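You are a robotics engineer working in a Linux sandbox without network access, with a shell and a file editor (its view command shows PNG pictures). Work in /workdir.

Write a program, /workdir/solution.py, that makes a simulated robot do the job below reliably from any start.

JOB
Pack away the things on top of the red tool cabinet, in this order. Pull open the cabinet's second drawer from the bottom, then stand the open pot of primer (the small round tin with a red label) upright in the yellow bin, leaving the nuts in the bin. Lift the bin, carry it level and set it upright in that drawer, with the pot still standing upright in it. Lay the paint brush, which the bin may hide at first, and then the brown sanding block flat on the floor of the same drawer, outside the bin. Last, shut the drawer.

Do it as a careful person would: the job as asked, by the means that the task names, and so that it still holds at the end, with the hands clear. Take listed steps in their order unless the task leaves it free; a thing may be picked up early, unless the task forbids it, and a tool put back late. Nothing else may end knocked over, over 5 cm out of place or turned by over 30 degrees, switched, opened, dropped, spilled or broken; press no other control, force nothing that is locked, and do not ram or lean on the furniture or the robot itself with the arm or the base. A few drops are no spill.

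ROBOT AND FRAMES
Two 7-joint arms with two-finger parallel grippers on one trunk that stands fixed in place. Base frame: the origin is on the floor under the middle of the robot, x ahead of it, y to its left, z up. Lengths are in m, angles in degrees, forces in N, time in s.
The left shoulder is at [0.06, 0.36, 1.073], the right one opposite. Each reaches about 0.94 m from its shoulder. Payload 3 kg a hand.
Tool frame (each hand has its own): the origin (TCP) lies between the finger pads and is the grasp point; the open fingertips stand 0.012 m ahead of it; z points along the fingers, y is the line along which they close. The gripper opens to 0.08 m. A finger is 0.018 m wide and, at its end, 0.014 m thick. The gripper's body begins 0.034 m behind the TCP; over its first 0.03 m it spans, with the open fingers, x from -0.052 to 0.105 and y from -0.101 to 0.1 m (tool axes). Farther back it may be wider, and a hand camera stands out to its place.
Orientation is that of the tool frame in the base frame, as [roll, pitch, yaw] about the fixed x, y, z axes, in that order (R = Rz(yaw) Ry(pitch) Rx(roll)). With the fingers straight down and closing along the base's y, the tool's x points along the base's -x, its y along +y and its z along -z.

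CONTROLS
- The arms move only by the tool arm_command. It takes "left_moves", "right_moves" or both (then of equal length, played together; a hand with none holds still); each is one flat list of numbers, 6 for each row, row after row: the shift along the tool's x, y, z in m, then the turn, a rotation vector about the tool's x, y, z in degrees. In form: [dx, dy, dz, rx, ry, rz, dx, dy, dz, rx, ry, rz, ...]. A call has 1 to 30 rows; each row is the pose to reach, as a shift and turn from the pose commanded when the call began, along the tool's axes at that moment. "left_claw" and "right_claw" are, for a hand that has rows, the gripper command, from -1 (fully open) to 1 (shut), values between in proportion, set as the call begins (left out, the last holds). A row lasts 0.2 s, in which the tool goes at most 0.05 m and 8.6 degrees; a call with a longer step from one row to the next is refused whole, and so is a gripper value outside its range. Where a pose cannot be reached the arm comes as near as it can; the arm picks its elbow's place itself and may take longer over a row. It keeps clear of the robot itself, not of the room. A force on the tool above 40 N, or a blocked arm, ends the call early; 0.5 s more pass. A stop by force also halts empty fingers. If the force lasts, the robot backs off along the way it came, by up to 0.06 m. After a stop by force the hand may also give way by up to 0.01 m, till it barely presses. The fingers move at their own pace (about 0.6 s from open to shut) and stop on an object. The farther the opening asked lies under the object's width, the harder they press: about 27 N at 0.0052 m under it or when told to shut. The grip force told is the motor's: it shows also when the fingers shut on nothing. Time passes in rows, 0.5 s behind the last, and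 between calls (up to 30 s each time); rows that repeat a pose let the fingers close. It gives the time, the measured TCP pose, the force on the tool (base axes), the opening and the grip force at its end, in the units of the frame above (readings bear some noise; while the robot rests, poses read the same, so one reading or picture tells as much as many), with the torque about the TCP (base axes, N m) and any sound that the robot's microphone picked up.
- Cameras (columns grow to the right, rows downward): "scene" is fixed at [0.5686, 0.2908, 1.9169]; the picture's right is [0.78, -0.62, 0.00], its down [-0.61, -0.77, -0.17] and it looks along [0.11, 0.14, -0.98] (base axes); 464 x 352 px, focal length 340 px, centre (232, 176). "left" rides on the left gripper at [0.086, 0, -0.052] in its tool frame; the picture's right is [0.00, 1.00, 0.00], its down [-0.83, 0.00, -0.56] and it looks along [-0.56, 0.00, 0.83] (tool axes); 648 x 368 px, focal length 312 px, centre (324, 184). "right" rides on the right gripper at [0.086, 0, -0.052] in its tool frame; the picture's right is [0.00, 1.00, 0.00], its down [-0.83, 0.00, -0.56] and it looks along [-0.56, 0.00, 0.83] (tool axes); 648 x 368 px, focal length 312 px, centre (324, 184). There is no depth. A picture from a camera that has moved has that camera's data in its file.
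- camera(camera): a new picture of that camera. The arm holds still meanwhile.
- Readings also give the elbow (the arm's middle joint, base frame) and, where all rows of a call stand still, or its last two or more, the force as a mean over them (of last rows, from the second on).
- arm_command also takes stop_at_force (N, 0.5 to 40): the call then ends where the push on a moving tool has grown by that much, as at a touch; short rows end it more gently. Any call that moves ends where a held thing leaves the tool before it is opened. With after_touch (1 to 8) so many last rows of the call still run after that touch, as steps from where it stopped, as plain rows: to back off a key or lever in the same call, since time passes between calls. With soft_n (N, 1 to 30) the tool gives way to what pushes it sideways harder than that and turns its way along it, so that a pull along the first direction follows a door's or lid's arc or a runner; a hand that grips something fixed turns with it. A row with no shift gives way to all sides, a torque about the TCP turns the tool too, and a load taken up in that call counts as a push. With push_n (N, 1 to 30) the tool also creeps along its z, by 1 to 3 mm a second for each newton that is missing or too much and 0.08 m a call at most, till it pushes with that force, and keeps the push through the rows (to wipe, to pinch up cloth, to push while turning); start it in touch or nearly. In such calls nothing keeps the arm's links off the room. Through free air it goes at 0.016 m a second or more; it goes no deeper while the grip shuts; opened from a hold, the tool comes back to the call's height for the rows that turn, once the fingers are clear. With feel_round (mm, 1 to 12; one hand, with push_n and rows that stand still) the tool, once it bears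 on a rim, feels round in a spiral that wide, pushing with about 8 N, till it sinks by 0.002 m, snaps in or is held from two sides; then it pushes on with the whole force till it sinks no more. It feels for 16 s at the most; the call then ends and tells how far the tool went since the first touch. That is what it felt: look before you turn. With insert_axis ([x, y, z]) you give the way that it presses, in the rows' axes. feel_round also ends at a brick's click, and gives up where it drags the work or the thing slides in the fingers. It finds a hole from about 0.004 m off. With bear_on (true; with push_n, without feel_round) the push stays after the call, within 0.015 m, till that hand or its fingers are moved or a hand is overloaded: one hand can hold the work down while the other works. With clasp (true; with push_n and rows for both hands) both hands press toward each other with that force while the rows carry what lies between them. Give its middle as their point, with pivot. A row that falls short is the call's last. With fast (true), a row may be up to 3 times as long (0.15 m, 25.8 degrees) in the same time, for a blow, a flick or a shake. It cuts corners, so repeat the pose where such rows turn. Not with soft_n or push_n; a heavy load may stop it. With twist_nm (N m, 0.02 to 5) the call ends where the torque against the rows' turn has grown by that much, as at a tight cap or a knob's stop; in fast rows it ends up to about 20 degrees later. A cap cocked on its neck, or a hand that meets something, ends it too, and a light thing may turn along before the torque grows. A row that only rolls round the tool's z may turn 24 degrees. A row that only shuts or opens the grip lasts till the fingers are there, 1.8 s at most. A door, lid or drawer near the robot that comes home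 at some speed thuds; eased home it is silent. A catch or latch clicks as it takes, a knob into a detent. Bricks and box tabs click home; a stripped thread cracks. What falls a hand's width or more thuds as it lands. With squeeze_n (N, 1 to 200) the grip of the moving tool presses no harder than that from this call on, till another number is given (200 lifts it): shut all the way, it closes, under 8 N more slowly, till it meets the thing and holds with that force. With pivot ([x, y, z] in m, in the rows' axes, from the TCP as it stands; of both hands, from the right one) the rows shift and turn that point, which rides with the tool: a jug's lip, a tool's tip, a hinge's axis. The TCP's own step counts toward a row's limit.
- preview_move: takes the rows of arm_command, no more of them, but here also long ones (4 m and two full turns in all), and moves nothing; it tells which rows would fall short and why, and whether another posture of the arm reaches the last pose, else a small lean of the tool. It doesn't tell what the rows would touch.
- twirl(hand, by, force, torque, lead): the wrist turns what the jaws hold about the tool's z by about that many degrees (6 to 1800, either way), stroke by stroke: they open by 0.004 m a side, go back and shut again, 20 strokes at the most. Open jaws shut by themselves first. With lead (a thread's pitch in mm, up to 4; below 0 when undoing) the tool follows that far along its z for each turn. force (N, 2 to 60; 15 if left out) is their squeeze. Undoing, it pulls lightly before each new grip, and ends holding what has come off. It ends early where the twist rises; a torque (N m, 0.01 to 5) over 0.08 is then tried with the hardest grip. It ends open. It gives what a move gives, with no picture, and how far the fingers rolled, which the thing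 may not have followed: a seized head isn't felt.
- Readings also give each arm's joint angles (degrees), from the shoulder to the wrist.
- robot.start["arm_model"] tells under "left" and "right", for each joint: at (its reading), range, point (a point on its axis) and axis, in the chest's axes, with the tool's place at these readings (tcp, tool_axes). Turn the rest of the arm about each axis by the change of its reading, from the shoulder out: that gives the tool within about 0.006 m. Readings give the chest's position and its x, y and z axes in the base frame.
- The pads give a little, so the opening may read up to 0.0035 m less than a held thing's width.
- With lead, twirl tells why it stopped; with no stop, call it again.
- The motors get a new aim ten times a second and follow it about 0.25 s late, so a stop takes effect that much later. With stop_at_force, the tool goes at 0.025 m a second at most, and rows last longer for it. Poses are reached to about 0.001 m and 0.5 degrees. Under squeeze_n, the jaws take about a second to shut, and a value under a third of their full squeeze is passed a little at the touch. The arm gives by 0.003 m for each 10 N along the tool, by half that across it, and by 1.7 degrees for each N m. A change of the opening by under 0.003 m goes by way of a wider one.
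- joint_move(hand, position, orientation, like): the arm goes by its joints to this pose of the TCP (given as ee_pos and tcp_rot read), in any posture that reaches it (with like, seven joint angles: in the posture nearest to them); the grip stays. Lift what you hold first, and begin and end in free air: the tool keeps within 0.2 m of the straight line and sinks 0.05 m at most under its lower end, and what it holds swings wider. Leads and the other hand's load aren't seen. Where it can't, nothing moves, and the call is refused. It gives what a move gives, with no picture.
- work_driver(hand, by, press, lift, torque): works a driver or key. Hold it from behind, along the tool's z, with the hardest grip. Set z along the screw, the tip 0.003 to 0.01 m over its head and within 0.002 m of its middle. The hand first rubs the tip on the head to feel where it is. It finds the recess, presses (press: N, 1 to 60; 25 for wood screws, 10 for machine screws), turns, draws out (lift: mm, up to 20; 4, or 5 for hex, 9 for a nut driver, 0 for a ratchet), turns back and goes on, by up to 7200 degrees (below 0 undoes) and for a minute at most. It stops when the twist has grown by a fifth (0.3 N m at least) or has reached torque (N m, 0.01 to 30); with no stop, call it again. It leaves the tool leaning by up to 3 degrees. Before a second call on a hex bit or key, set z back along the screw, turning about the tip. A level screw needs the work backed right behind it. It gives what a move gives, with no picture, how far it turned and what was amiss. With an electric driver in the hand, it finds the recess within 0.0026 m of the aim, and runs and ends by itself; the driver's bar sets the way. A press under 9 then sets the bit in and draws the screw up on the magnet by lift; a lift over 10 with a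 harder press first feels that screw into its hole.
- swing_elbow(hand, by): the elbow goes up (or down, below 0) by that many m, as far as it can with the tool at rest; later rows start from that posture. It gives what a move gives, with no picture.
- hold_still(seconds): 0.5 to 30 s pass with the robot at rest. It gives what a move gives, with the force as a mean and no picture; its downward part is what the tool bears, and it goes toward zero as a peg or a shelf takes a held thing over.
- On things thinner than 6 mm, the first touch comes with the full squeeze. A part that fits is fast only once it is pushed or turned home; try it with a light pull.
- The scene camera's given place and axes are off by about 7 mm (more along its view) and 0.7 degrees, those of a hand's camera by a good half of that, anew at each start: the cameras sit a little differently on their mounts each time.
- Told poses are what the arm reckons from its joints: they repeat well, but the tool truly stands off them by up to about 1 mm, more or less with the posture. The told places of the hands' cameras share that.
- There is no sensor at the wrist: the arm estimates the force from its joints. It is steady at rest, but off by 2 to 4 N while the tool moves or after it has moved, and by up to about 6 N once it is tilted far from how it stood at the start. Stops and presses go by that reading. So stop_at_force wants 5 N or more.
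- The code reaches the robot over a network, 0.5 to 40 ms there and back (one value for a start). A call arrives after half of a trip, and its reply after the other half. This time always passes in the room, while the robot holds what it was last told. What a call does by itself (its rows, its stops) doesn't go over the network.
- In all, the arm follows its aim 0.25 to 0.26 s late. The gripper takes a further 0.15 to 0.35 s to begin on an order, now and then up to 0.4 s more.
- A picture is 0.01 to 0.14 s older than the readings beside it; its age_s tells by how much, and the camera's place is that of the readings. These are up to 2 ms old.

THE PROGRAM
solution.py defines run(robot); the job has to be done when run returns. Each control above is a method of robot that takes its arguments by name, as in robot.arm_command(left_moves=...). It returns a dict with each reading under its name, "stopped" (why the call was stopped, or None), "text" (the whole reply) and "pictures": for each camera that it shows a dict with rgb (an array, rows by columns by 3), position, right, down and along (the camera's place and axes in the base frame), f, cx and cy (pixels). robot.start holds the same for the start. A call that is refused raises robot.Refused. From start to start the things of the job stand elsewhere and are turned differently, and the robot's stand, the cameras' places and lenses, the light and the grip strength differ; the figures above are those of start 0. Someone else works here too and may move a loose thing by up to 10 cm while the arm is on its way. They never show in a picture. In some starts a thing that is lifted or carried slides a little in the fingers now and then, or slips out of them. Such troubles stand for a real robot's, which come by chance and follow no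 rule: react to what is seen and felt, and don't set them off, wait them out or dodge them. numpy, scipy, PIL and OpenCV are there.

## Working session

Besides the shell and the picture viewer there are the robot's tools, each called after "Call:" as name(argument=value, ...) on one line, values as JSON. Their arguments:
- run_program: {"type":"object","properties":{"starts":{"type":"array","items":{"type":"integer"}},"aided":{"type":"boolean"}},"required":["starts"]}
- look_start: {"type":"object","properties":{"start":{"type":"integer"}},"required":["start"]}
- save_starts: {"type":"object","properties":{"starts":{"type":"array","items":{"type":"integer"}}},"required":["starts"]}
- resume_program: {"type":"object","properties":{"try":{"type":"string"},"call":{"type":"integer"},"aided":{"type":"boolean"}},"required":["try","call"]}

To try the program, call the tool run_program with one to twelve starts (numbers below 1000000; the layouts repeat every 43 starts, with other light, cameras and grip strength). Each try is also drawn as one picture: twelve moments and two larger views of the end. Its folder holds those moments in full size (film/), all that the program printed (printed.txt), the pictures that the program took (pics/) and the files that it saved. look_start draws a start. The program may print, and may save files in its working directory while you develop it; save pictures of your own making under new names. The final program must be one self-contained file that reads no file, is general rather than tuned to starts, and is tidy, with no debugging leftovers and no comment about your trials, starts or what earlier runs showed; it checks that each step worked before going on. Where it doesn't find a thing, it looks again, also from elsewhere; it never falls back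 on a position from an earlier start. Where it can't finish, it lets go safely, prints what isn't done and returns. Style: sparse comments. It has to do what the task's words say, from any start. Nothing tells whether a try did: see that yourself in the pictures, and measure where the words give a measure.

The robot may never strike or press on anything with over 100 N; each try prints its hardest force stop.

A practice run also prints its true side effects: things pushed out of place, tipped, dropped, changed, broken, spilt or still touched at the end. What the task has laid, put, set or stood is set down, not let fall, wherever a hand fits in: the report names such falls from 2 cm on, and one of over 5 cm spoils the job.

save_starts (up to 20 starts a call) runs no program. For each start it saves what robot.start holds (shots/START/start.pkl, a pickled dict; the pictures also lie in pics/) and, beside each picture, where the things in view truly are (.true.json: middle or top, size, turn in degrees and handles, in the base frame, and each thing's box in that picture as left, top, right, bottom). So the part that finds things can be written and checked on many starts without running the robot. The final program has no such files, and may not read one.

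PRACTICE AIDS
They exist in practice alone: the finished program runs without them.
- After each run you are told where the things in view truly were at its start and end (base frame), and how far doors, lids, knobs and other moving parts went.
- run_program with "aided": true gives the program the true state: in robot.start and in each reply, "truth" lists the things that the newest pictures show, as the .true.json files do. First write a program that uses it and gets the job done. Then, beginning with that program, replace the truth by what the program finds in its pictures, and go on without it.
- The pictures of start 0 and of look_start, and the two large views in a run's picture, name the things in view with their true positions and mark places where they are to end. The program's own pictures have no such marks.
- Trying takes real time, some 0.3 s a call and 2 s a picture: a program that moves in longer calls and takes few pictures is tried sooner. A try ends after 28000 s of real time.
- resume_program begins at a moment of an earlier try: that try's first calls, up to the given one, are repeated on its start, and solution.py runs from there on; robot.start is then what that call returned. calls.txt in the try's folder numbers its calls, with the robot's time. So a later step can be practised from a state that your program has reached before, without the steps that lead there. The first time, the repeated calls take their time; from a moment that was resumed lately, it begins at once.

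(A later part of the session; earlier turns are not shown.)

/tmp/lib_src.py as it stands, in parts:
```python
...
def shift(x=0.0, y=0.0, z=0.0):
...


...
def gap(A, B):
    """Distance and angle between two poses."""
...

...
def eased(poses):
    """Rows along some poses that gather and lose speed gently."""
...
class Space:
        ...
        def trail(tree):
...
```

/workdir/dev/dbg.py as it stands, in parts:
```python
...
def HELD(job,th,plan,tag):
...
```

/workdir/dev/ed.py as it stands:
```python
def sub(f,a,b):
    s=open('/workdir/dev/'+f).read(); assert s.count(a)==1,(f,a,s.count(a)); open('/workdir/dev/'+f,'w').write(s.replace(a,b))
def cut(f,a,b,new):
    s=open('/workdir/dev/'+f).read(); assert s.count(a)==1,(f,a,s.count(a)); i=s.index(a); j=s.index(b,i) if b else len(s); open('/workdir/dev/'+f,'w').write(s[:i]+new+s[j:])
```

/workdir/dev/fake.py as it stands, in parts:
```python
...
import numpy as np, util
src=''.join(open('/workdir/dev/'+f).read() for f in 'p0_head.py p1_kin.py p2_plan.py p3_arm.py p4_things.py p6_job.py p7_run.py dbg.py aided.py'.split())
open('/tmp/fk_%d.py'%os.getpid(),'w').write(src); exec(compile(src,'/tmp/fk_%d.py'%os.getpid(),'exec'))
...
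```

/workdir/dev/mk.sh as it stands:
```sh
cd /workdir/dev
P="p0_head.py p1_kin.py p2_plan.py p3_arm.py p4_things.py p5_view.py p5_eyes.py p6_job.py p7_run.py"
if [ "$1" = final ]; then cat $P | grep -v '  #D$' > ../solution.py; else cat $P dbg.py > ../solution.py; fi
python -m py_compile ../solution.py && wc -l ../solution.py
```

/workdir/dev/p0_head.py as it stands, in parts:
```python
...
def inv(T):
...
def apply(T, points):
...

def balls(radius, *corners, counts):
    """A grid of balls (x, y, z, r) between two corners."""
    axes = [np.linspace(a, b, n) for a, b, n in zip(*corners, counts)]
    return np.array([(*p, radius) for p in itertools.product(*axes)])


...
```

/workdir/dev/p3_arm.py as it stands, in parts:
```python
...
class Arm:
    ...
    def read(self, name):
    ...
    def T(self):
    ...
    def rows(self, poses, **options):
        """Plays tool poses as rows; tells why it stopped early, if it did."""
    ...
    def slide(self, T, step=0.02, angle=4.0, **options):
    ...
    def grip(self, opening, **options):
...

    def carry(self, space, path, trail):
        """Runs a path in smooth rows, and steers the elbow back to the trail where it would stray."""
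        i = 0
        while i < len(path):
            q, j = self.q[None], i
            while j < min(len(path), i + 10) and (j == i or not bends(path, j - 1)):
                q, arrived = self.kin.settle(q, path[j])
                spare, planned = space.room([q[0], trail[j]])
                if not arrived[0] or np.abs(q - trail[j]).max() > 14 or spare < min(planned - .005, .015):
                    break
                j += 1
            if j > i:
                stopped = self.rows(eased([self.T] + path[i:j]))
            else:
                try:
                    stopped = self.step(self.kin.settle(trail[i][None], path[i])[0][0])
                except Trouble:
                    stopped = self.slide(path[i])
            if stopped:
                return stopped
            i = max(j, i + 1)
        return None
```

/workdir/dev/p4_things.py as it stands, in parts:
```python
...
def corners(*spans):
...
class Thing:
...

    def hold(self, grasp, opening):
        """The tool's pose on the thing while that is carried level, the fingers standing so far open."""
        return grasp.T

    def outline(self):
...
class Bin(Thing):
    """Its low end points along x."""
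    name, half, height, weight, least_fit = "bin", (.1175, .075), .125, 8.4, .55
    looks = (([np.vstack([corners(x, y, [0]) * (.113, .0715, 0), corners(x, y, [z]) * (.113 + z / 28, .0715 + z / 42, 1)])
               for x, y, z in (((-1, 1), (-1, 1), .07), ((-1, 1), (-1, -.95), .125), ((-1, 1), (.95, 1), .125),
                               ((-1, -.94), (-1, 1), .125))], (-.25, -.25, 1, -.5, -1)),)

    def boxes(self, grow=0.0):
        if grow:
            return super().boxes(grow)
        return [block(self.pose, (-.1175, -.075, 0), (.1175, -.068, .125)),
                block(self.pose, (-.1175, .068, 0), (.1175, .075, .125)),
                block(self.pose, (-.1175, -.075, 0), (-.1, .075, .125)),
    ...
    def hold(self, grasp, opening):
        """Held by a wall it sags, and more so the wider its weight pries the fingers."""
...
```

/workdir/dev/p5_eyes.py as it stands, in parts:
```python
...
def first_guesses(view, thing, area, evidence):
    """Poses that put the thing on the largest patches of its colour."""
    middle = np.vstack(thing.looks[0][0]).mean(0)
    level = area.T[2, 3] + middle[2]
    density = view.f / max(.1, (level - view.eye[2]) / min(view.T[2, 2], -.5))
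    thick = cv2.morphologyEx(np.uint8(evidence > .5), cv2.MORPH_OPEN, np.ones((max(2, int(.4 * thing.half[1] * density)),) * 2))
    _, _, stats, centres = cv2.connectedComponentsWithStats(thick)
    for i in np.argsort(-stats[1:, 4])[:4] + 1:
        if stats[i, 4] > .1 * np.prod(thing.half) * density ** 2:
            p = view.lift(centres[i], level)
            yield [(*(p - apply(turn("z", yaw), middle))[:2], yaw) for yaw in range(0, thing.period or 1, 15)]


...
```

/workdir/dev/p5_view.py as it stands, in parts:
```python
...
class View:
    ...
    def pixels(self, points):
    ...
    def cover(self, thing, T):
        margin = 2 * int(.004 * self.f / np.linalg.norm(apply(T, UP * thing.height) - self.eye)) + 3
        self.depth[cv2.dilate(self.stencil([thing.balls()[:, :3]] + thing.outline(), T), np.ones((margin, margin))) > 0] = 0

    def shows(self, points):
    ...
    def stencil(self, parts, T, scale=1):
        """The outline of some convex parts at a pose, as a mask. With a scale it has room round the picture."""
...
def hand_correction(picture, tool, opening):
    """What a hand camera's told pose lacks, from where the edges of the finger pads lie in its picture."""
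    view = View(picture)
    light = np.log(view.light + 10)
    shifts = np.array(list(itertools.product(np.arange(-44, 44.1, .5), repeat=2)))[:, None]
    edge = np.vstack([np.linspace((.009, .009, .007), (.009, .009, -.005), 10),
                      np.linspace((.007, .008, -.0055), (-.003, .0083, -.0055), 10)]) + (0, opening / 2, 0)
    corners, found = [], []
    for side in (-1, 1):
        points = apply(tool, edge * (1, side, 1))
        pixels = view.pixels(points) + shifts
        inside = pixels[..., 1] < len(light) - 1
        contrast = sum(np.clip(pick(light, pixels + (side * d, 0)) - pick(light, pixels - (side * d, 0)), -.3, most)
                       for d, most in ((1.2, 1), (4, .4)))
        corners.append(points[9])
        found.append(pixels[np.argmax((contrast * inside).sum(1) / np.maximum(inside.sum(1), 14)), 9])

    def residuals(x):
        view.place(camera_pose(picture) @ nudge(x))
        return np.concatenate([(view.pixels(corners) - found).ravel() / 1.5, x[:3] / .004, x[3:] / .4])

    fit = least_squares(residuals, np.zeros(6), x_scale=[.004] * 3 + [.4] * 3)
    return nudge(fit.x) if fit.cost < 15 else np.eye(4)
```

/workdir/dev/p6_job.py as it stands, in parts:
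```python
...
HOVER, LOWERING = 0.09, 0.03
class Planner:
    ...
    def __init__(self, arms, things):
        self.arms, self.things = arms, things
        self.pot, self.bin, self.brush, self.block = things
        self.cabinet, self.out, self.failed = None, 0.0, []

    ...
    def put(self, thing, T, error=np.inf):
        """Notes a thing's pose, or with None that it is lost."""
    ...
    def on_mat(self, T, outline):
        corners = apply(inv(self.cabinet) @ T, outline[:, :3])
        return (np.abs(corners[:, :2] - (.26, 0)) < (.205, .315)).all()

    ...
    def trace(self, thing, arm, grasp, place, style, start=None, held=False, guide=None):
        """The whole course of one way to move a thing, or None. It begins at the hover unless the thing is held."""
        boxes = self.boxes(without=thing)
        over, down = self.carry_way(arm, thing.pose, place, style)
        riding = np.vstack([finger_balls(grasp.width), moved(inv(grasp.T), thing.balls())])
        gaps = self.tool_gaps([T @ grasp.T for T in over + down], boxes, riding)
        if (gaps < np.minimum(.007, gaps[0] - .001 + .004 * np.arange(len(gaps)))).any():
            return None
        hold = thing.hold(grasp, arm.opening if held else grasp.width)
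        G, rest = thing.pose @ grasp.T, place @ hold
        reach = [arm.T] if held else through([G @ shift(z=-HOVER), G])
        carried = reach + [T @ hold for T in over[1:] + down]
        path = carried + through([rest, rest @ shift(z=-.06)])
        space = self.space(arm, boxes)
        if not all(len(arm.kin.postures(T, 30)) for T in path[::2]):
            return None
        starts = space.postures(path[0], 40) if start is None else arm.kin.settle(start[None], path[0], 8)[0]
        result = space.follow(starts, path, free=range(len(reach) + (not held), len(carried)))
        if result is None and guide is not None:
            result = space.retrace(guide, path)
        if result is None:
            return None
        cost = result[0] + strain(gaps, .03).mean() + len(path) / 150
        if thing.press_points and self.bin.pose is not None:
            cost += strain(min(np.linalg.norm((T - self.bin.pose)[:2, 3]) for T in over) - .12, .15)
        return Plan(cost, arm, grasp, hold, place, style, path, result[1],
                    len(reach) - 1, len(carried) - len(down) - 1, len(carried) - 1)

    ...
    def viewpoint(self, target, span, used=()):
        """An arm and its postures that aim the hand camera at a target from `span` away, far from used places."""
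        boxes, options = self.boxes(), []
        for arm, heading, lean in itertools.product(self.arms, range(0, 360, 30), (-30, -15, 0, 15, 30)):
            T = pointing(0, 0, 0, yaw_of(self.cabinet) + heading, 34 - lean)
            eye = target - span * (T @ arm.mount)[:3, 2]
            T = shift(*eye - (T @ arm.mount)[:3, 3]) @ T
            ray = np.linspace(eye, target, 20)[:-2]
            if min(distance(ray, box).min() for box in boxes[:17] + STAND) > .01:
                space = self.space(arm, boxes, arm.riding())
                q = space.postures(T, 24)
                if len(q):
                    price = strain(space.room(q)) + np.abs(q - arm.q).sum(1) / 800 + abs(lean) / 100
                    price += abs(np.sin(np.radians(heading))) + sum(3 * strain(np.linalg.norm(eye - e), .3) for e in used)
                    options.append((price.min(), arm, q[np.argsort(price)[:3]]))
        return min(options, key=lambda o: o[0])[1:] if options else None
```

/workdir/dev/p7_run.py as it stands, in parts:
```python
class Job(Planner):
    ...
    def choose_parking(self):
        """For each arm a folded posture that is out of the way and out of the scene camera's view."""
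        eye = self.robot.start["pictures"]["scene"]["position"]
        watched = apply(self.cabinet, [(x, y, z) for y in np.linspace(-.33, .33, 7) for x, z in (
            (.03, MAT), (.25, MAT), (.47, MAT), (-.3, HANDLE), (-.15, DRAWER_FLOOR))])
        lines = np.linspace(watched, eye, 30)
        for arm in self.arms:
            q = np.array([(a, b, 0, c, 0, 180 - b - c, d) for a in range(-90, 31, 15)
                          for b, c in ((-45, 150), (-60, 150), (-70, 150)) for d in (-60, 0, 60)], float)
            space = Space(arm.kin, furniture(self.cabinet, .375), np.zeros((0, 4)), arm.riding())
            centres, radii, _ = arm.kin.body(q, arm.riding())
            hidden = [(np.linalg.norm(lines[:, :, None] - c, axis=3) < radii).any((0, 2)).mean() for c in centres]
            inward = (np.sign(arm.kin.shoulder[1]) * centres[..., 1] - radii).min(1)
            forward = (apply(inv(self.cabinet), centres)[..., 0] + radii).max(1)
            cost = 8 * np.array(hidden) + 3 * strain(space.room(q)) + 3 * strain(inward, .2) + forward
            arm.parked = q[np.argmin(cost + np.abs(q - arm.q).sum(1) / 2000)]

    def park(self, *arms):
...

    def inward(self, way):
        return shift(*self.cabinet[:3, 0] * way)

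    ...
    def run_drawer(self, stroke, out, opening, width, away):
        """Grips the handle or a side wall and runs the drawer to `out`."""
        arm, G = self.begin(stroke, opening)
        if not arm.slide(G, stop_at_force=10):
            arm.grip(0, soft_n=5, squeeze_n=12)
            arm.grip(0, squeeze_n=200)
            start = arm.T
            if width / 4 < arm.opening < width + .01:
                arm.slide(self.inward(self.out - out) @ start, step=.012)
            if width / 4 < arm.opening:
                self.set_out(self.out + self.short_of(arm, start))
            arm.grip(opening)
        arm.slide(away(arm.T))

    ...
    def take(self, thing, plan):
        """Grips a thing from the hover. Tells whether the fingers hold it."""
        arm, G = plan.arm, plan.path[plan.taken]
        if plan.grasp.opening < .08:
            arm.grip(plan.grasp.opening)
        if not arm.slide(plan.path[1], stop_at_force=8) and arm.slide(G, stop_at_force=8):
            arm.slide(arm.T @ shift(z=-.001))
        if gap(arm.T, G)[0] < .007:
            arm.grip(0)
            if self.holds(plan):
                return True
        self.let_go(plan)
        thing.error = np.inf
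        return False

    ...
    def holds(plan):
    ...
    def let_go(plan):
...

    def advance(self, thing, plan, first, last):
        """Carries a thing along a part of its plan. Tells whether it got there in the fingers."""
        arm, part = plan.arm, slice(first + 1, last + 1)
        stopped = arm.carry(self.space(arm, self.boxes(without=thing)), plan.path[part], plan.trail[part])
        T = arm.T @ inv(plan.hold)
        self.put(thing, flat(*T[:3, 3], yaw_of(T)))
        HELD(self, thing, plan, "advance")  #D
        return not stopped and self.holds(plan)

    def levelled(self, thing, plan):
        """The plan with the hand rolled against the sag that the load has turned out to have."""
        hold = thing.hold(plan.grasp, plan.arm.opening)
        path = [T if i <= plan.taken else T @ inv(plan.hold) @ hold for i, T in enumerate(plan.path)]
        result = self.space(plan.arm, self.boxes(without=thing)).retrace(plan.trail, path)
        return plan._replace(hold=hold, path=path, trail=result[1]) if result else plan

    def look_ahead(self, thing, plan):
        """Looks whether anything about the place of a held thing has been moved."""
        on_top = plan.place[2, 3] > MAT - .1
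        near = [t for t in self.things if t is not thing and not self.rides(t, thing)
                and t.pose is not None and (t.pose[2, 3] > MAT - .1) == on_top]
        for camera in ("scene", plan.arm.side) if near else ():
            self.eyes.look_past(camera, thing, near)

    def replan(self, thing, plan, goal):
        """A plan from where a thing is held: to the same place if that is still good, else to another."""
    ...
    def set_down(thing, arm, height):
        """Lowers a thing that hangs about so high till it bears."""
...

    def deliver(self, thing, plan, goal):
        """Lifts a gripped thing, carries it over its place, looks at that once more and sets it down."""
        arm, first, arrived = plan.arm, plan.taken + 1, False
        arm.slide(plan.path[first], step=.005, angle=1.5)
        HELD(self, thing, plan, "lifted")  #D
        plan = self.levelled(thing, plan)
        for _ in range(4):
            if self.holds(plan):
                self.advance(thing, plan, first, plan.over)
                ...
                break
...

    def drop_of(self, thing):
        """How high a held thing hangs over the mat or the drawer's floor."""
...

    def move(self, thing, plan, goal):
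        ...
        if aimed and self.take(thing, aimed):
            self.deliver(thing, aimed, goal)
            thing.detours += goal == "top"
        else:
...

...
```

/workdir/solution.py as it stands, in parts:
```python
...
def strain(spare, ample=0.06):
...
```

```bash
cd /workdir/dev && mkdir -p old/v6 && cp p*_*.py dbg.py old/v6/ && cat > /tmp/e.py <<'E'
import sys; sys.path.insert(0,'/workdir/dev')
from ed import *
sub('p4_things.py','''    def hold(self, grasp, opening):
        """The tool's pose on the thing while that is carried level, the fingers standing so far open."""''',
'''    def hold(self, grasp, strength):
        """The tool's pose on the thing while that is carried level in a grip of this force."""''')
sub('p4_things.py','''    def hold(self, grasp, opening):
        """Held by a wall it sags, and more so the wider its weight pries the fingers."""
        sag = np.clip(3.5 + 2000 * (opening - .003), 3.5, 11) * np.sign(grasp.T[1, 3])''',
'''    def hold(self, grasp, strength):
        """Held by a wall it sags, and more so in a weak grip; the hand rolls against that."""
        sag = np.interp(strength, (26, 33.5), (13, 3.5)) * np.sign(grasp.T[1, 3])''')
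sub('p6_job.py','self.cabinet, self.out, self.failed = None, 0.0, []','self.cabinet, self.out, self.strength, self.failed = None, 0.0, 0.0, []')
sub('p6_job.py','hold = thing.hold(grasp, arm.opening if held else grasp.width)','hold = thing.hold(grasp, self.strength)')
sub('p7_run.py','''    def inward(self, way):''','''    def squeeze(self, arm):
        arm.grip(0, squeeze_n=200)
        self.strength = max(self.strength, float(arm.read("finger_force")))

    def inward(self, way):''')
sub('p7_run.py','''            arm.grip(0, squeeze_n=200)
            start''','''            self.squeeze(arm)
            start''')
sub('p7_run.py','''            arm.grip(0)
            if self.holds(plan):''','''            self.squeeze(arm)
            if self.holds(plan):''')
cut('p7_run.py','    def levelled(self','    def look_ahead','')
sub('p7_run.py','def advance(self, thing, plan, first, last):','def advance(self, thing, plan, first, last, **options):')
sub('p7_run.py','plan.path[part], plan.trail[part])','plan.path[part], plan.trail[part], **options)')
sub('p3_arm.py','def carry(self, space, path, trail):','def carry(self, space, path, trail, **options):')
sub('p3_arm.py','self.rows(eased([self.T] + path[i:j]))','self.rows(eased([self.T] + path[i:j]), **options)')
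sub('p3_arm.py','stopped = self.slide(path[i])','stopped = self.slide(path[i], **options)')
cut('p7_run.py','    def deliver(self','    def drop_of','''    def transport(self, thing, plan, goal):
        """Lifts a gripped thing, carries it over its place, looks at that once more and lowers it.

        Gives the place, or None if the thing did not get there."""
        arm, first = plan.arm, plan.taken + 1
        arm.slide(plan.path[first], step=.005, angle=1.5)
        HELD(self, thing, plan, "lifted")  #D
        for _ in range(4):
            if self.holds(plan):
                self.advance(thing, plan, first, plan.over)
            if not self.holds(plan):
                break
            self.look_ahead(thing, plan)
            plan, goal = self.replan(thing, plan, goal)
            if plan is None:
                break
            first, guard = 0, {"stop_at_force": 8} if goal == "bin" else {}
            if gap(plan.path[plan.over], arm.T)[0] < .025 and self.advance(thing, plan, 0, plan.low, **guard):
                return plan.place
        return None

    def release(self, thing, plan, place):
        """Sets a thing down at the place that it hangs over, or else where it is, and frees the hand."""
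        if self.holds(plan):
            self.set_down(thing, plan.arm, self.drop_of(thing) if place is None else LOWERING)
            HELD(self, thing, plan, "down")  #D
        thing.fell = not self.holds(plan)
        if place is None or thing.fell:
            self.put(thing, shift(z=-self.drop_of(thing)) @ thing.pose)
        else:
            self.put(thing, place, .006)
        self.let_go(plan)

''')
sub('p7_run.py','''            self.deliver(thing, aimed, goal)
''','''            place = None
            try:
                place = self.transport(thing, aimed, goal)
            finally:
                self.release(thing, aimed, place)
''')
sub('p7_run.py','''            for arm in self.arms:
                if arm.parked is not None:
                    self.park(arm)''','''            for arm in self.arms:
                arm.grip(arm.opening + .02)
                if arm.parked is not None:
                    self.park(arm)''')
E
python /tmp/e.py && cat fake.py | head -120
```

```text
import sys,time,io,contextlib,traceback,os
sys.path.insert(0,'/workdir/dev'); os.environ['OMP_NUM_THREADS']='1'; os.environ['OPENBLAS_NUM_THREADS']='1'
import numpy as np, util
src=''.join(open('/workdir/dev/'+f).read() for f in 'p0_head.py p1_kin.py p2_plan.py p3_arm.py p4_things.py p6_job.py p7_run.py dbg.py aided.py'.split())
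open('/tmp/fk_%d.py'%os.getpid(),'w').write(src); exec(compile(src,'/tmp/fk_%d.py'%os.getpid(),'exec'))
class Fake:
    class Refused(Exception): pass
    def __init__(s,n,jolt=None):
        s.start=util.start(n); T=util.truth(n); s.kin={h:Kinematics(h,s.start) for h in SIDES}
        s.q={h:np.array(s.start[h+'_joint angles'],float) for h in SIDES}; s.w={h:.08 for h in SIDES}
        o,a=util.cab(n); s.C=flat(*o,0,a); s.out=0; s.things=[Pot(),Bin(),Brush(),Block()]; s.held={}; s.clock=0; s.calls=0; s.minroom=1; s.tt=T
        for th in s.things:
            t=T[NAMES[th.name]]; th.pose=flat(*t['centre'][:2],MAT,t['yaw']-90*(th.name=='bin'))
        s.start['truth']=s.truth(); s.jolt=jolt; s.rng=np.random.default_rng(n)
    def truth(s):
        d=dict(s.tt['fifth tool cabinet drawer']); d['now']=s.out; d['handles']=[apply(s.C,(-s.out,0,.538))]; d['axis']=-s.C[:3,0]
        return [d]+[dict(name=NAMES[t.name],centre=(t.pose[:3,3]+UP*t.height/2).round(4).tolist(),yaw=round(yaw_of(t.pose)+90*(t.name=='bin'),1),tilt=0) for t in s.things]
    def reply(s,stopped=None):
        s.calls+=1; r=dict(clock=round(s.clock,1),stopped=stopped,text='',pictures={})
        for h in SIDES:
            T=s.kin[h].tool(s.q[h]); r.update({h+'_ee_pos':T[:3,3],h+'_tcp_rot':Rotation.from_matrix(T[:3,:3]).as_euler('xyz',degrees=True),h+'_joint angles':s.q[h],h+'_grip_width':round(s.w[h],4),h+'_ft_force':[0,0,0],h+'_ft_torque':[0,0,0],h+'_finger_force':0})
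        return r
    def camera(s,camera): return dict(s.reply(),truth=s.truth())
    def hold_still(s,seconds): return s.reply()
    def inbin(s): return np.linalg.norm(s.things[0].pose[:3,3]-s.things[1].pose[:3,3])<.05
    def setout(s,out):
        for t in s.things:
            if t.pose[2,3]<.5: t.pose=shift(*s.C[:3,0]*(s.out-out))@t.pose
        s.out=out
    def put(s,h,q,drag=False):
        A=s.kin[h].tool(s.q[h]); s.q[h]=q; T=s.kin[h].tool(q); hd=s.held.get(h)
        if hd=='handle': s.setout(s.out-(T[:3,3]-A[:3,3])@s.C[:3,0])
        elif hd:
            th,g=hd; new=T@inv(g)
            if th.name=='bin': new=flat(*(T[:3,3]-flat(0,0,0,yaw_of(new))[:3,:3]@g[:3,3]),yaw_of(new))
            if th.name=='bin' and s.inbin(): s.things[0].pose=new@inv(th.pose)@s.things[0].pose
            th.pose=new
        elif s.w[h]<.001:
            tips=apply(inv(s.C)@T,[(x,0,z) for x in(-.009,.009) for z in (.012,0,-.012,-.024)]); tips=tips[(tips[:,2]<.558)&(tips[:,2]>.5)]
            if len(tips):
                if tips[:,0].mean()>.02-s.out and s.out>.05: s.setout(max(s.out,.044-tips[:,0].min()))
                else:
                    s.setout(max(0,min(s.out,-.004-tips[:,0].max())))
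                    if tips[:,0].max()>-.003: return 'touch'
            tip=apply(T,(-.009,0,.012))
            for th in s.things[2:]:
                l=apply(inv(th.pose),tip)
                if (np.abs(l[:2])<th.half).all() and l[2]<th.height+(.002 if drag else -.001):
                    if drag: th.pose=shift(*(tip-apply(A,(-.009,0,.012)))*(1,1,0))@th.pose
                    elif T[2,3]<A[2,3]: return 'touch'
        o='left' if h=='right' else 'right'; c,r,_=s.kin[o].body(s.q[o],HAND_BALLS)
        bx=furniture(s.C,s.out)+[b for t in s.things if not(hd and hd!='handle' and (hd[0] is t or (hd[0].name=='bin' and t.name=='pot'))) for b in t.boxes()]
        room=Space(s.kin[h],bx,np.column_stack([c[0],r]),HAND_BALLS).room(q)[0]
        if room<min(-.004,s.minroom): print('TIGHT %.3f'%room,h,q.round(),T[:3,3].round(3))
        s.minroom=min(s.minroom,room)
        if hd and hd!='handle':
            z=hd[0].pose[2,3]; base=DRAWER_FLOOR if z<.6 else (MAT+.012*(hd[0].name=='pot' and s.inbin()))
            if -.02<z-base<0 and T[2,3]<A[2,3] and (z<.6 or apply(inv(s.C),hd[0].pose[:3,3])[0]>.03): return 'touch'
    def joint_move(s,hand,position,orientation,like):
        s.clock+=1.3
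        for q in np.linspace(s.q[hand],like,5)[1:]: s.put(hand,q)
        return s.reply()
    def arm_command(s,**k):
        h='left' if 'left_moves' in k else 'right'; T0=s.kin[h].tool(s.q[h]); rows=np.reshape(k[h+'_moves'],(-1,6)); s.clock+=.5+.2*len(rows)
        if h+'_claw' in k:
            w=(1-k[h+'_claw'])*.04
            if w<.001 and s.w[h]>.001:
                if np.abs(apply(inv(s.C),T0[:3,3])[[0,2]]-(-s.out,HANDLE)).max()<.01: s.held[h]='handle'; w=.026
                if np.abs(np.abs(apply(inv(s.C),T0[:3,3])[1:])-(WALL,.494)).max()<.005: s.held[h]='handle'; w=.006
                for th in s.things:
                    g=inv(th.pose)@T0
                    for G in th.grasps():
                        if (np.linalg.norm(G.T[:3,3]-g[:3,3])<.006 or th.name=='pot' and abs(np.hypot(*g[:2,3])-.05)<.004 and .05<g[2,3]<.072): s.held[h]=(th,g); w=G.width
            elif w>s.w[h] and h in s.held:
                hd=s.held.pop(h)
                if hd!='handle':
                    th=hd[0]; z=th.pose[2,3]; th.pose=flat(*th.pose[:2,3],DRAWER_FLOOR if z<.6 else (MAT+.012*(th.name=='pot' and s.inbin())),yaw_of(th.pose))
            s.w[h]=w
        prev=T0
        for r in rows:
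            T=T0@pose(r[:3],Rotation.from_rotvec(r[3:],degrees=True).as_matrix()); d,a=gap(prev,T); prev=T
            if d>.05 or a>8.6: raise s.Refused('long row')
            q,ok=s.kin[h].settle(s.q[h][None],T,6)
            if not ok[0] or s.kin[h].slack(q[0])<0: print('SHORT',h,q[0].round(),ok); break
            if s.put(h,q[0],'push_n' in k) and 'stop_at_force' in k: return s.reply('touch')
        return s.reply()
def one(n,verbose=False):
    f=Fake(n); buf=io.StringIO(); _LOG[0]=buf; _N[0]=0; t=time.process_time(); res='ok'
    with contextlib.redirect_stdout(buf):
        try: run(f)
        except Trouble as e: res='TROUBLE '+str(e)
        except Exception: res='CRASH '+traceback.format_exc()
    txt=buf.getvalue(); res=res if 'Stopped' not in txt else txt[txt.index('Stopped'):][:90]; open('/tmp/fake_%d.txt'%n,'w').write(txt)
    return f'{n}: {res} calls {f.calls} clock {f.clock:.0f} cpu {time.process_time()-t:.0f} room {f.minroom:.3f} plans {txt.count("PLAN ")-txt.count("REPLAN")} drags {txt.count("push_n")} short {txt.count("SHORT")} outs {[l.split()[2] for l in txt.splitlines() if l.startswith("OUT")]} replans {txt.count("REPLAN")} failed {txt.count("FAILED")} depth {[l.split("]")[0].split()[-1] for l in txt.splitlines() if l.startswith(("PLAN pot","PLAN bin"))]} end {f.out:.3f}'
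if __name__=='__main__':
    from multiprocessing import Pool
    L=[int(a) for a in sys.argv[1:]] or range(43)
    with Pool(2) as p:
        for r in p.imap(one,L): print(r,flush=True)
```

```bash
cd /workdir/dev && sed -i "s/h+'_finger_force':0}/h+'_finger_force':float(os.environ.get('STRENGTH',35))}/" fake.py && nproc && (STRENGTH=23 timeout 3400 python fake.py > /tmp/fake23.txt 2>&1 &) ; sleep 560; cat /tmp/fake23.txt | cut -c1-200
```

```text
2
0: ok calls 235 clock 299 cpu 56 room -0.005 plans 5 drags 0 short 0 outs ['0.160', '0.369', '0.000'] replans 0 failed 0 depth ['0.058', '0.057', '0.102'] end 0.000
1: ok calls 210 clock 272 cpu 26 room 0.003 plans 4 drags 0 short 0 outs ['0.160', '0.369', '0.000'] replans 0 failed 0 depth ['0.057', '0.102'] end 0.000
2: ok calls 284 clock 363 cpu 74 room -0.002 plans 4 drags 1 short 0 outs ['0.160', '0.369', '0.220', '0.000'] replans 0 failed 0 depth ['0.057', '0.102'] end 0.000
3: ok calls 221 clock 282 cpu 51 room 0.002 plans 4 drags 0 short 0 outs ['0.160', '0.369', '0.000'] replans 0 failed 0 depth ['0.065', '0.102'] end 0.000
4: ok calls 275 clock 344 cpu 56 room 0.003 plans 5 drags 0 short 0 outs ['0.160', '0.369', '0.220', '0.000'] replans 0 failed 0 depth ['0.056', '0.057', '0.102'] end 0.000
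5: ok calls 283 clock 358 cpu 64 room 0.005 plans 5 drags 0 short 0 outs ['0.160', '0.369', '0.220', '0.000'] replans 0 failed 0 depth ['0.062', '0.057', '0.102'] end 0.000
6: ok calls 281 clock 352 cpu 58 room 0.008 plans 5 drags 2 short 0 outs ['0.160', '0.369', '0.000'] replans 0 failed 0 depth ['0.057', '0.102'] end 0.000
7: ok calls 272 clock 345 cpu 57 room -0.006 plans 4 drags 1 short 0 outs ['0.160', '0.369', '0.220', '0.000'] replans 0 failed 0 depth ['0.057', '0.102'] end 0.000
8: ok calls 260 clock 334 cpu 52 room 0.003 plans 4 drags 0 short 0 outs ['0.120', '0.354', '0.220', '0.000'] replans 0 failed 0 depth ['0.057', '0.102'] end 0.000
9: ok calls 286 clock 359 cpu 55 room 0.004 plans 4 drags 1 short 0 outs ['0.160', '0.369', '0.220', '0.000'] replans 0 failed 0 depth ['0.057', '0.102'] end 0.000
10: ok calls 294 clock 369 cpu 82 room 0.001 plans 5 drags 1 short 0 outs ['0.160', '0.369', '0.220', '0.000'] replans 0 failed 0 depth ['0.056', '0.057', '0.102'] end 0.000
11: ok calls 257 clock 329 cpu 45 room 0.005 plans 4 drags 0 short 0 outs ['0.160', '0.369', '0.220', '0.000'] replans 0 failed 0 depth ['0.057', '0.102'] end 0.000
12: ok calls 266 clock 339 cpu 47 room 0.005 plans 4 drags 1 short 0 outs ['0.160', '0.369', '0.220', '0.000'] replans 0 failed 0 depth ['0.057', '0.102'] end 0.000
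13: ok calls 212 clock 276 cpu 56 room 0.003 plans 4 drags 0 short 0 outs ['0.160', '0.369', '0.000'] replans 0 failed 0 depth ['0.057', '0.102'] end 0.000
14: ok calls 258 clock 329 cpu 56 room 0.001 plans 5 drags 0 short 0 outs ['0.160', '0.369', '0.000'] replans 0 failed 0 depth ['0.066', '0.057', '0.102'] end 0.000
15: ok calls 287 clock 364 cpu 61 room 0.007 plans 6 drags 0 short 0 outs ['0.160', '0.369', '0.000'] replans 0 failed 0 depth ['0.102', '0.062', '0.057', '0.102'] end 0.000
16: ok calls 273 clock 343 cpu 55 room -0.008 plans 4 drags 0 short 0 outs ['0.140', '0.354', '0.220', '0.000'] replans 0 failed 0 depth ['0.057', '0.102'] end 0.000
17: ok calls 288 clock 367 cpu 61 room -0.004 plans 4 drags 1 short 0 outs ['0.160', '0.369', '0.220', '0.000'] replans 0 failed 0 depth ['0.056', '0.102'] end 0.000
18: ok calls 278 clock 359 cpu 47 room 0.005 plans 4 drags 1 short 0 outs ['0.160', '0.369', '0.220', '0.000'] replans 0 failed 0 depth ['0.057', '0.102'] end 0.000
```

```bash
cd /workdir/dev && pgrep -af fake.py | head -3; tail -n +20 /tmp/fake23.txt | cut -c1-200; grep -n "strength" p*_*.py | cut -c1-140
```

```text
7609 timeout 3400 python fake.py
19: ok calls 207 clock 269 cpu 29 room 0.008 plans 4 drags 0 short 0 outs ['0.160', '0.369', '0.000'] replans 0 failed 0 depth ['0.057', '0.102'] end 0.000
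20: ok calls 327 clock 416 cpu 50 room 0.003 plans 4 drags 1 short 0 outs ['0.160', '0.369', '0.220', '0.000'] replans 0 failed 0 depth ['0.057', '0.102'] end 0.000
21: ok calls 254 clock 328 cpu 39 room 0.005 plans 4 drags 1 short 0 outs ['0.160', '0.369', '0.000'] replans 0 failed 0 depth ['0.057', '0.102'] end 0.000
22: ok calls 222 clock 285 cpu 73 room -0.005 plans 4 drags 0 short 0 outs ['0.160', '0.369', '0.000'] replans 0 failed 0 depth ['0.057', '0.102'] end 0.000
23: ok calls 267 clock 345 cpu 36 room 0.005 plans 4 drags 1 short 0 outs ['0.160', '0.369', '0.220', '0.000'] replans 0 failed 0 depth ['0.057', '0.102'] end 0.000
24: ok calls 283 clock 358 cpu 65 room -0.004 plans 5 drags 0 short 0 outs ['0.160', '0.369', '0.220', '0.000'] replans 0 failed 0 depth ['0.056', '0.057', '0.102'] end 0.000
25: ok calls 315 clock 397 cpu 139 room -0.005 plans 5 drags 1 short 0 outs ['0.140', '0.354', '0.220', '0.000'] replans 0 failed 0 depth ['0.057', '0.057', '0.102'] end 0.000
26: ok calls 289 clock 366 cpu 65 room -0.010 plans 4 drags 1 short 0 outs ['0.160', '0.369', '0.220', '0.000'] replans 0 failed 0 depth ['0.057', '0.102'] end 0.000
27: ok calls 280 clock 356 cpu 41 room 0.005 plans 4 drags 1 short 0 outs ['0.160', '0.369', '0.220', '0.000'] replans 0 failed 0 depth ['0.057', '0.102'] end 0.000
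28: ok calls 299 clock 379 cpu 181 room -0.007 plans 4 drags 1 short 0 outs ['0.160', '0.369', '0.220', '0.000'] replans 0 failed 0 depth ['0.057', '0.102'] end 0.000
29: ok calls 277 clock 349 cpu 55 room 0.005 plans 5 drags 0 short 0 outs ['0.160', '0.369', '0.220', '0.000'] replans 0 failed 0 depth ['0.103', '0.057', '0.103'] end 0.000
30: ok calls 292 clock 361 cpu 61 room -0.006 plans 5 drags 0 short 0 outs ['0.160', '0.369', '0.220', '0.000'] replans 0 failed 0 depth ['0.102', '0.057', '0.102'] end 0.000
31: ok calls 266 clock 339 cpu 50 room 0.005 plans 4 drags 0 short 0 outs ['0.160', '0.369', '0.220', '0.000'] replans 0 failed 0 depth ['0.057', '0.102'] end 0.000
p4_things.py:60:    def hold(self, grasp, strength):
p4_things.py:115:    def hold(self, grasp, strength):
p4_things.py:117:        sag = np.interp(strength, (26, 33.5), (13, 3.5)) * np.sign(grasp.T[1, 3])
p6_job.py:16:        self.cabinet, self.out, self.strength, self.failed = None, 0.0, 0.0, []
p6_job.py:227:        hold = thing.hold(grasp, self.strength)
p7_run.py:99:        self.strength = max(self.strength, float(arm.read("finger_force")))
```

```bash
cd /workdir/dev && for n in 26 16 28 7 30 25 22 0; do echo "== $n"; grep -E "TIGHT|^PLAN|^OUT|^DRAG" /tmp/fake_$n.txt | grep -B1 TIGHT | cut -c1-130 | tail -4; done; sleep 330; tail -n +33 /tmp/fake23.txt | cut -c1-150
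```

```text
== 26
PLAN brush right cost 1.03 grasp [0.035 0.    0.013] tilt -0 place [-0.224 -0.15   0.366] -60 (0.04, 0.02, 0.0, -0.15) 48 cpu 742
TIGHT -0.006 right [ 34.  97. -19. 101. 133.  27. -40.] [ 0.351 -0.43   0.381]
TIGHT -0.010 right [ 34.  98. -19. 100. 133.  26. -40.] [ 0.351 -0.43   0.376]
== 16
PLAN sanding block left cost 1.09 grasp [0.    0.    0.017] tilt 12 place [-0.157  0.15   0.366] 180 (0.145, 0.02, 0.0, 0.0) 55 cp
TIGHT -0.008 left [ -26.   98.   20.   99. -102.   26.   79.] [0.351 0.25  0.38 ]
== 28
PLAN brush left cost 1.20 grasp [0.035 0.    0.013] tilt -0 place [-0.165  0.17   0.366] 0 (0.04, 0.02, 0.0, 0.0) 48 cpu 909
TIGHT -0.006 left [ -61.   97.   19.   96. -124.   23.   63.] [0.378 0.47  0.376]
PLAN sanding block left cost 1.40 grasp [0.    0.    0.017] tilt 12 place [-0.165  0.01   0.366] 180 (0.06, 0.02, 0.0, 0.0) 47 cpu
TIGHT -0.007 left [ -38.   97.   19.  102. -108.   28.   73.] [0.343 0.31  0.38 ]
== 7
PLAN brush left cost 1.10 grasp [0.035 0.    0.013] tilt -0 place [-0.164  0.17   0.366] 0 (0.04, 0.02, 0.0, 0.0) 46 cpu 210
TIGHT -0.006 left [ -47.   97.   18.   91. -115.   20.   67.] [0.429 0.42  0.376]
== 30
PLAN sanding block left cost 1.01 grasp [0.    0.    0.017] tilt 12 place [-0.164  0.17   0.366] -90 (0.04, 0.02, 0.0, 0.0) 46 cpu
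TIGHT -0.006 left [ -53.   97.   24.  101. -131.   41.  -12.] [0.393 0.42  0.38 ]
== 25
PLAN sanding block left cost 2.17 grasp [0.    0.    0.026] tilt -0 place [-0.157  0.05   0.366] 90 (0.04, 0.02, 0.0, -0.15) 50 cp
TIGHT -0.005 left [  71.   97.  -22.  103.  131.   29. -151.] [0.351 0.25  0.389]
== 22
PLAN sanding block left cost 1.63 grasp [0.    0.    0.028] tilt 12 place [-0.165  0.13   0.366] -0 (0.04, 0.02, 0.0, -0.15) 49 cp
TIGHT -0.005 left [ 27.  97. -22. 108. 119.  39. -53.] [0.293 0.477 0.391]
== 0
PLAN sanding block left cost 0.97 grasp [0.    0.    0.017] tilt 12 place [-0.165  0.13   0.366] 90 (0.04, 0.02, 0.0, 0.0) 45 cpu 
TIGHT -0.005 left [ 59.  96. -17.  98.  97.  20. -85.] [0.363 0.264 0.38 ]
32: ok calls 272 clock 343 cpu 52 room 0.002 plans 4 drags 1 short 0 outs ['0.160', '0.369', '0.220', '0.000'] replans 0 failed 0 depth ['0.057', '0.1
33: ok calls 283 clock 357 cpu 37 room 0.003 plans 5 drags 0 short 0 outs ['0.160', '0.369', '0.220', '0.000'] replans 0 failed 0 depth ['0.057', '0.0
34: ok calls 275 clock 351 cpu 62 room 0.007 plans 6 drags 0 short 0 outs ['0.160', '0.369', '0.000'] replans 0 failed 0 depth ['0.102', '0.062', '0.0
35: ok calls 347 clock 434 cpu 120 room -0.009 plans 7 drags 1 short 0 outs ['0.160', '0.369', '0.220', '0.000'] replans 0 failed 0 depth ['0.056', '0
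36: ok calls 253 clock 320 cpu 42 room -0.008 plans 4 drags 0 short 0 outs ['0.160', '0.369', '0.220', '0.000'] replans 0 failed 0 depth ['0.057', '0.
37: ok calls 248 clock 322 cpu 48 room 0.005 plans 4 drags 0 short 0 outs ['0.160', '0.369', '0.220', '0.000'] replans 0 failed 0 depth ['0.057', '0.1
38: ok calls 326 clock 408 cpu 56 room 0.008 plans 6 drags 2 short 0 outs ['0.160', '0.369', '0.000'] replans 0 failed 0 depth ['0.103', '0.057', '0.1
39: ok calls 278 clock 358 cpu 41 room -0.003 plans 4 drags 1 short 0 outs ['0.160', '0.369', '0.220', '0.000'] replans 0 failed 0 depth ['0.057', '0.
40: ok calls 303 clock 383 cpu 56 room 0.005 plans 5 drags 1 short 0 outs ['0.160', '0.369', '0.220', '0.000'] replans 0 failed 0 depth ['0.102', '0.0
41: ok calls 292 clock 367 cpu 28 room 0.005 plans 5 drags 1 short 0 outs ['0.160', '0.369', '0.220', '0.000'] replans 0 failed 0 depth ['0.057', '0.1
42: ok calls 278 clock 350 cpu 57 room 0.005 plans 5 drags 0 short 0 outs ['0.160', '0.369', '0.220', '0.000'] replans 0 failed 0 depth ['0.056', '0.0
```

```bash
cd /workdir && bash dev/mk.sh final && awk 'length>120{print FILENAME": "FNR": "length}' dev/p[0-9]_*.py; python - <<'E'
import ast,re,collections
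s=open('/workdir/solution.py').read(); t=ast.parse(s)
words=collections.Counter(re.findall(r'[A-Za-z_]\w*',s))
for n in ast.walk(t):
    if isinstance(n,(ast.FunctionDef,ast.ClassDef)) and words[n.name]<2: print('unused',n.name)
    if isinstance(n,ast.Name) and isinstance(n.ctx,ast.Store) and words[n.id]<2: print('unused name',n.id)
    if isinstance(n,ast.FunctionDef):
        loads={x.id for x in ast.walk(n) if isinstance(x,ast.Name) and isinstance(x.ctx,ast.Load)}
        for x in ast.walk(n):
            if isinstance(x,ast.Name) and isinstance(x.ctx,ast.Store) and x.id not in loads and x.id!='_': print('unused local',n.name,x.id)
        for a in n.args.args:
            if a.arg not in loads and a.arg!='self': print('unused arg',n.name,a.arg)
print([ (i,l) for i,l in enumerate(s.split('\n')) if '#' in l])
print(re.findall(r'\n\n\n\n.*',s))
E
python -m pyflakes solution.py 2>&1 | head; python -m pycodestyle --max-line-length=120 solution.py 2>&1 | head
```

```text
1881 ../solution.py
dev/p4_things.py: 103: 122
dev/p5_eyes.py: 112: 128
dev/p5_view.py: 90: 124
dev/p6_job.py: 371: 122
unused arg hold strength
[(13, '# ---------------------------------------------------------------- geometry'), (122, '# ---------------------------------------------------------------- the arms'), (249, '# ---------------------------------------------------------------- planning round obstacles'), (437, '# ---------------------------------------------------------------- driving the robot'), (543, '# ---------------------------------------------------------------- the cabinet and the things'), (544, "# The cabinet's frame lies on the floor under the middle of the handles: x into the cabinet, y to the left."), (696, '# ---------------------------------------------------------------- pictures'),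 (839, '# ---------------------------------------------------------------- finding things'), (1141, '# ---------------------------------------------------------------- the job')]
[]
python3.13: No module named pyflakes
python3.13: No module named pycodestyle
```

```bash
cd /workdir/dev && cat > /tmp/e.py <<'E'
import sys; sys.path.insert(0,'/workdir/dev')
from ed import *
sub('p4_things.py','''    looks = (([np.vstack([corners(x, y, [0]) * (.113, .0715, 0), corners(x, y, [z]) * (.113 + z / 28, .0715 + z / 42, 1)])
''','''    looks = (([np.vstack([corners(x, y, [h]) * (.113 + h / 28, .0715 + h / 42, 1) for h in (0, z)])
''')
sub('p5_eyes.py','''    thick = cv2.morphologyEx(np.uint8(evidence > .5), cv2.MORPH_OPEN, np.ones((max(2, int(.4 * thing.half[1] * density)),) * 2))
''','''    width = max(2, int(.4 * thing.half[1] * density))
    thick = cv2.morphologyEx(np.uint8(evidence > .5), cv2.MORPH_OPEN, np.ones((width, width)))
''')
sub('p5_view.py','''        self.depth[cv2.dilate(self.stencil([thing.balls()[:, :3]] + thing.outline(), T), np.ones((margin, margin))) > 0] = 0
''','''        mask = self.stencil([thing.balls()[:, :3]] + thing.outline(), T)
        self.depth[cv2.dilate(mask, np.ones((margin, margin))) > 0] = 0
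''')
sub('p6_job.py','''                    price += abs(np.sin(np.radians(heading))) + sum(3 * strain(np.linalg.norm(eye - e), .3) for e in used)
''','''                    price += abs(np.sin(np.radians(heading)))
                    price += sum(3 * strain(np.linalg.norm(eye - e), .3) for e in used)
''')
sub('p5_view.py','''    corners, found = [], []''','''    tips, found = [], []''')
sub('p5_view.py','''        corners.append(points[9])''','''        tips.append(points[9])''')
sub('p5_view.py','''view.pixels(corners) - found''','''view.pixels(tips) - found''')
sub('p6_job.py','''        corners = apply(inv(self.cabinet) @ T, outline[:, :3])
        return (np.abs(corners[:, :2] - (.26, 0))''','''        points = apply(inv(self.cabinet) @ T, outline[:, :3])
        return (np.abs(points[:, :2] - (.26, 0))''')
sub('p0_head.py','''def balls(radius, *corners, counts):
    """A grid of balls (x, y, z, r) between two corners."""
    axes = [np.linspace(a, b, n) for a, b, n in zip(*corners, counts)]''','''def balls(radius, low, high, counts):
    """A grid of balls (x, y, z, r) between two corners."""
    axes = [np.linspace(a, b, n) for a, b, n in zip(low, high, counts)]''')
sub('p0_head.py','''

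# ---------------------------------------------------------------- geometry
''','''

# ---------------------------------------------------------------- geometry
''')
sub('p1_kin.py','''
# ---------------------------------------------------------------- the arms''','''

# ---------------------------------------------------------------- the arms''')
E
python /tmp/e.py && cd .. && bash dev/mk.sh final && sed -n 116,126p solution.py && bash dev/mk.sh
```

```text
1885 ../solution.py
    return flat(x, y, z, yaw) @ turn("y", 180 + tilt)


def camera_pose(picture):
    return pose(picture["position"], np.transpose([picture[k] for k in ("right", "down", "along")]))



# ---------------------------------------------------------------- the arms

LINKS = [(0, 0, 0), (0, 0, -1), (0, .316, 1), (.0825, 0, 1), (-.0825, .384, -1), (0, 0, 1), (.088, 0, 1)]
1963 ../solution.py
```

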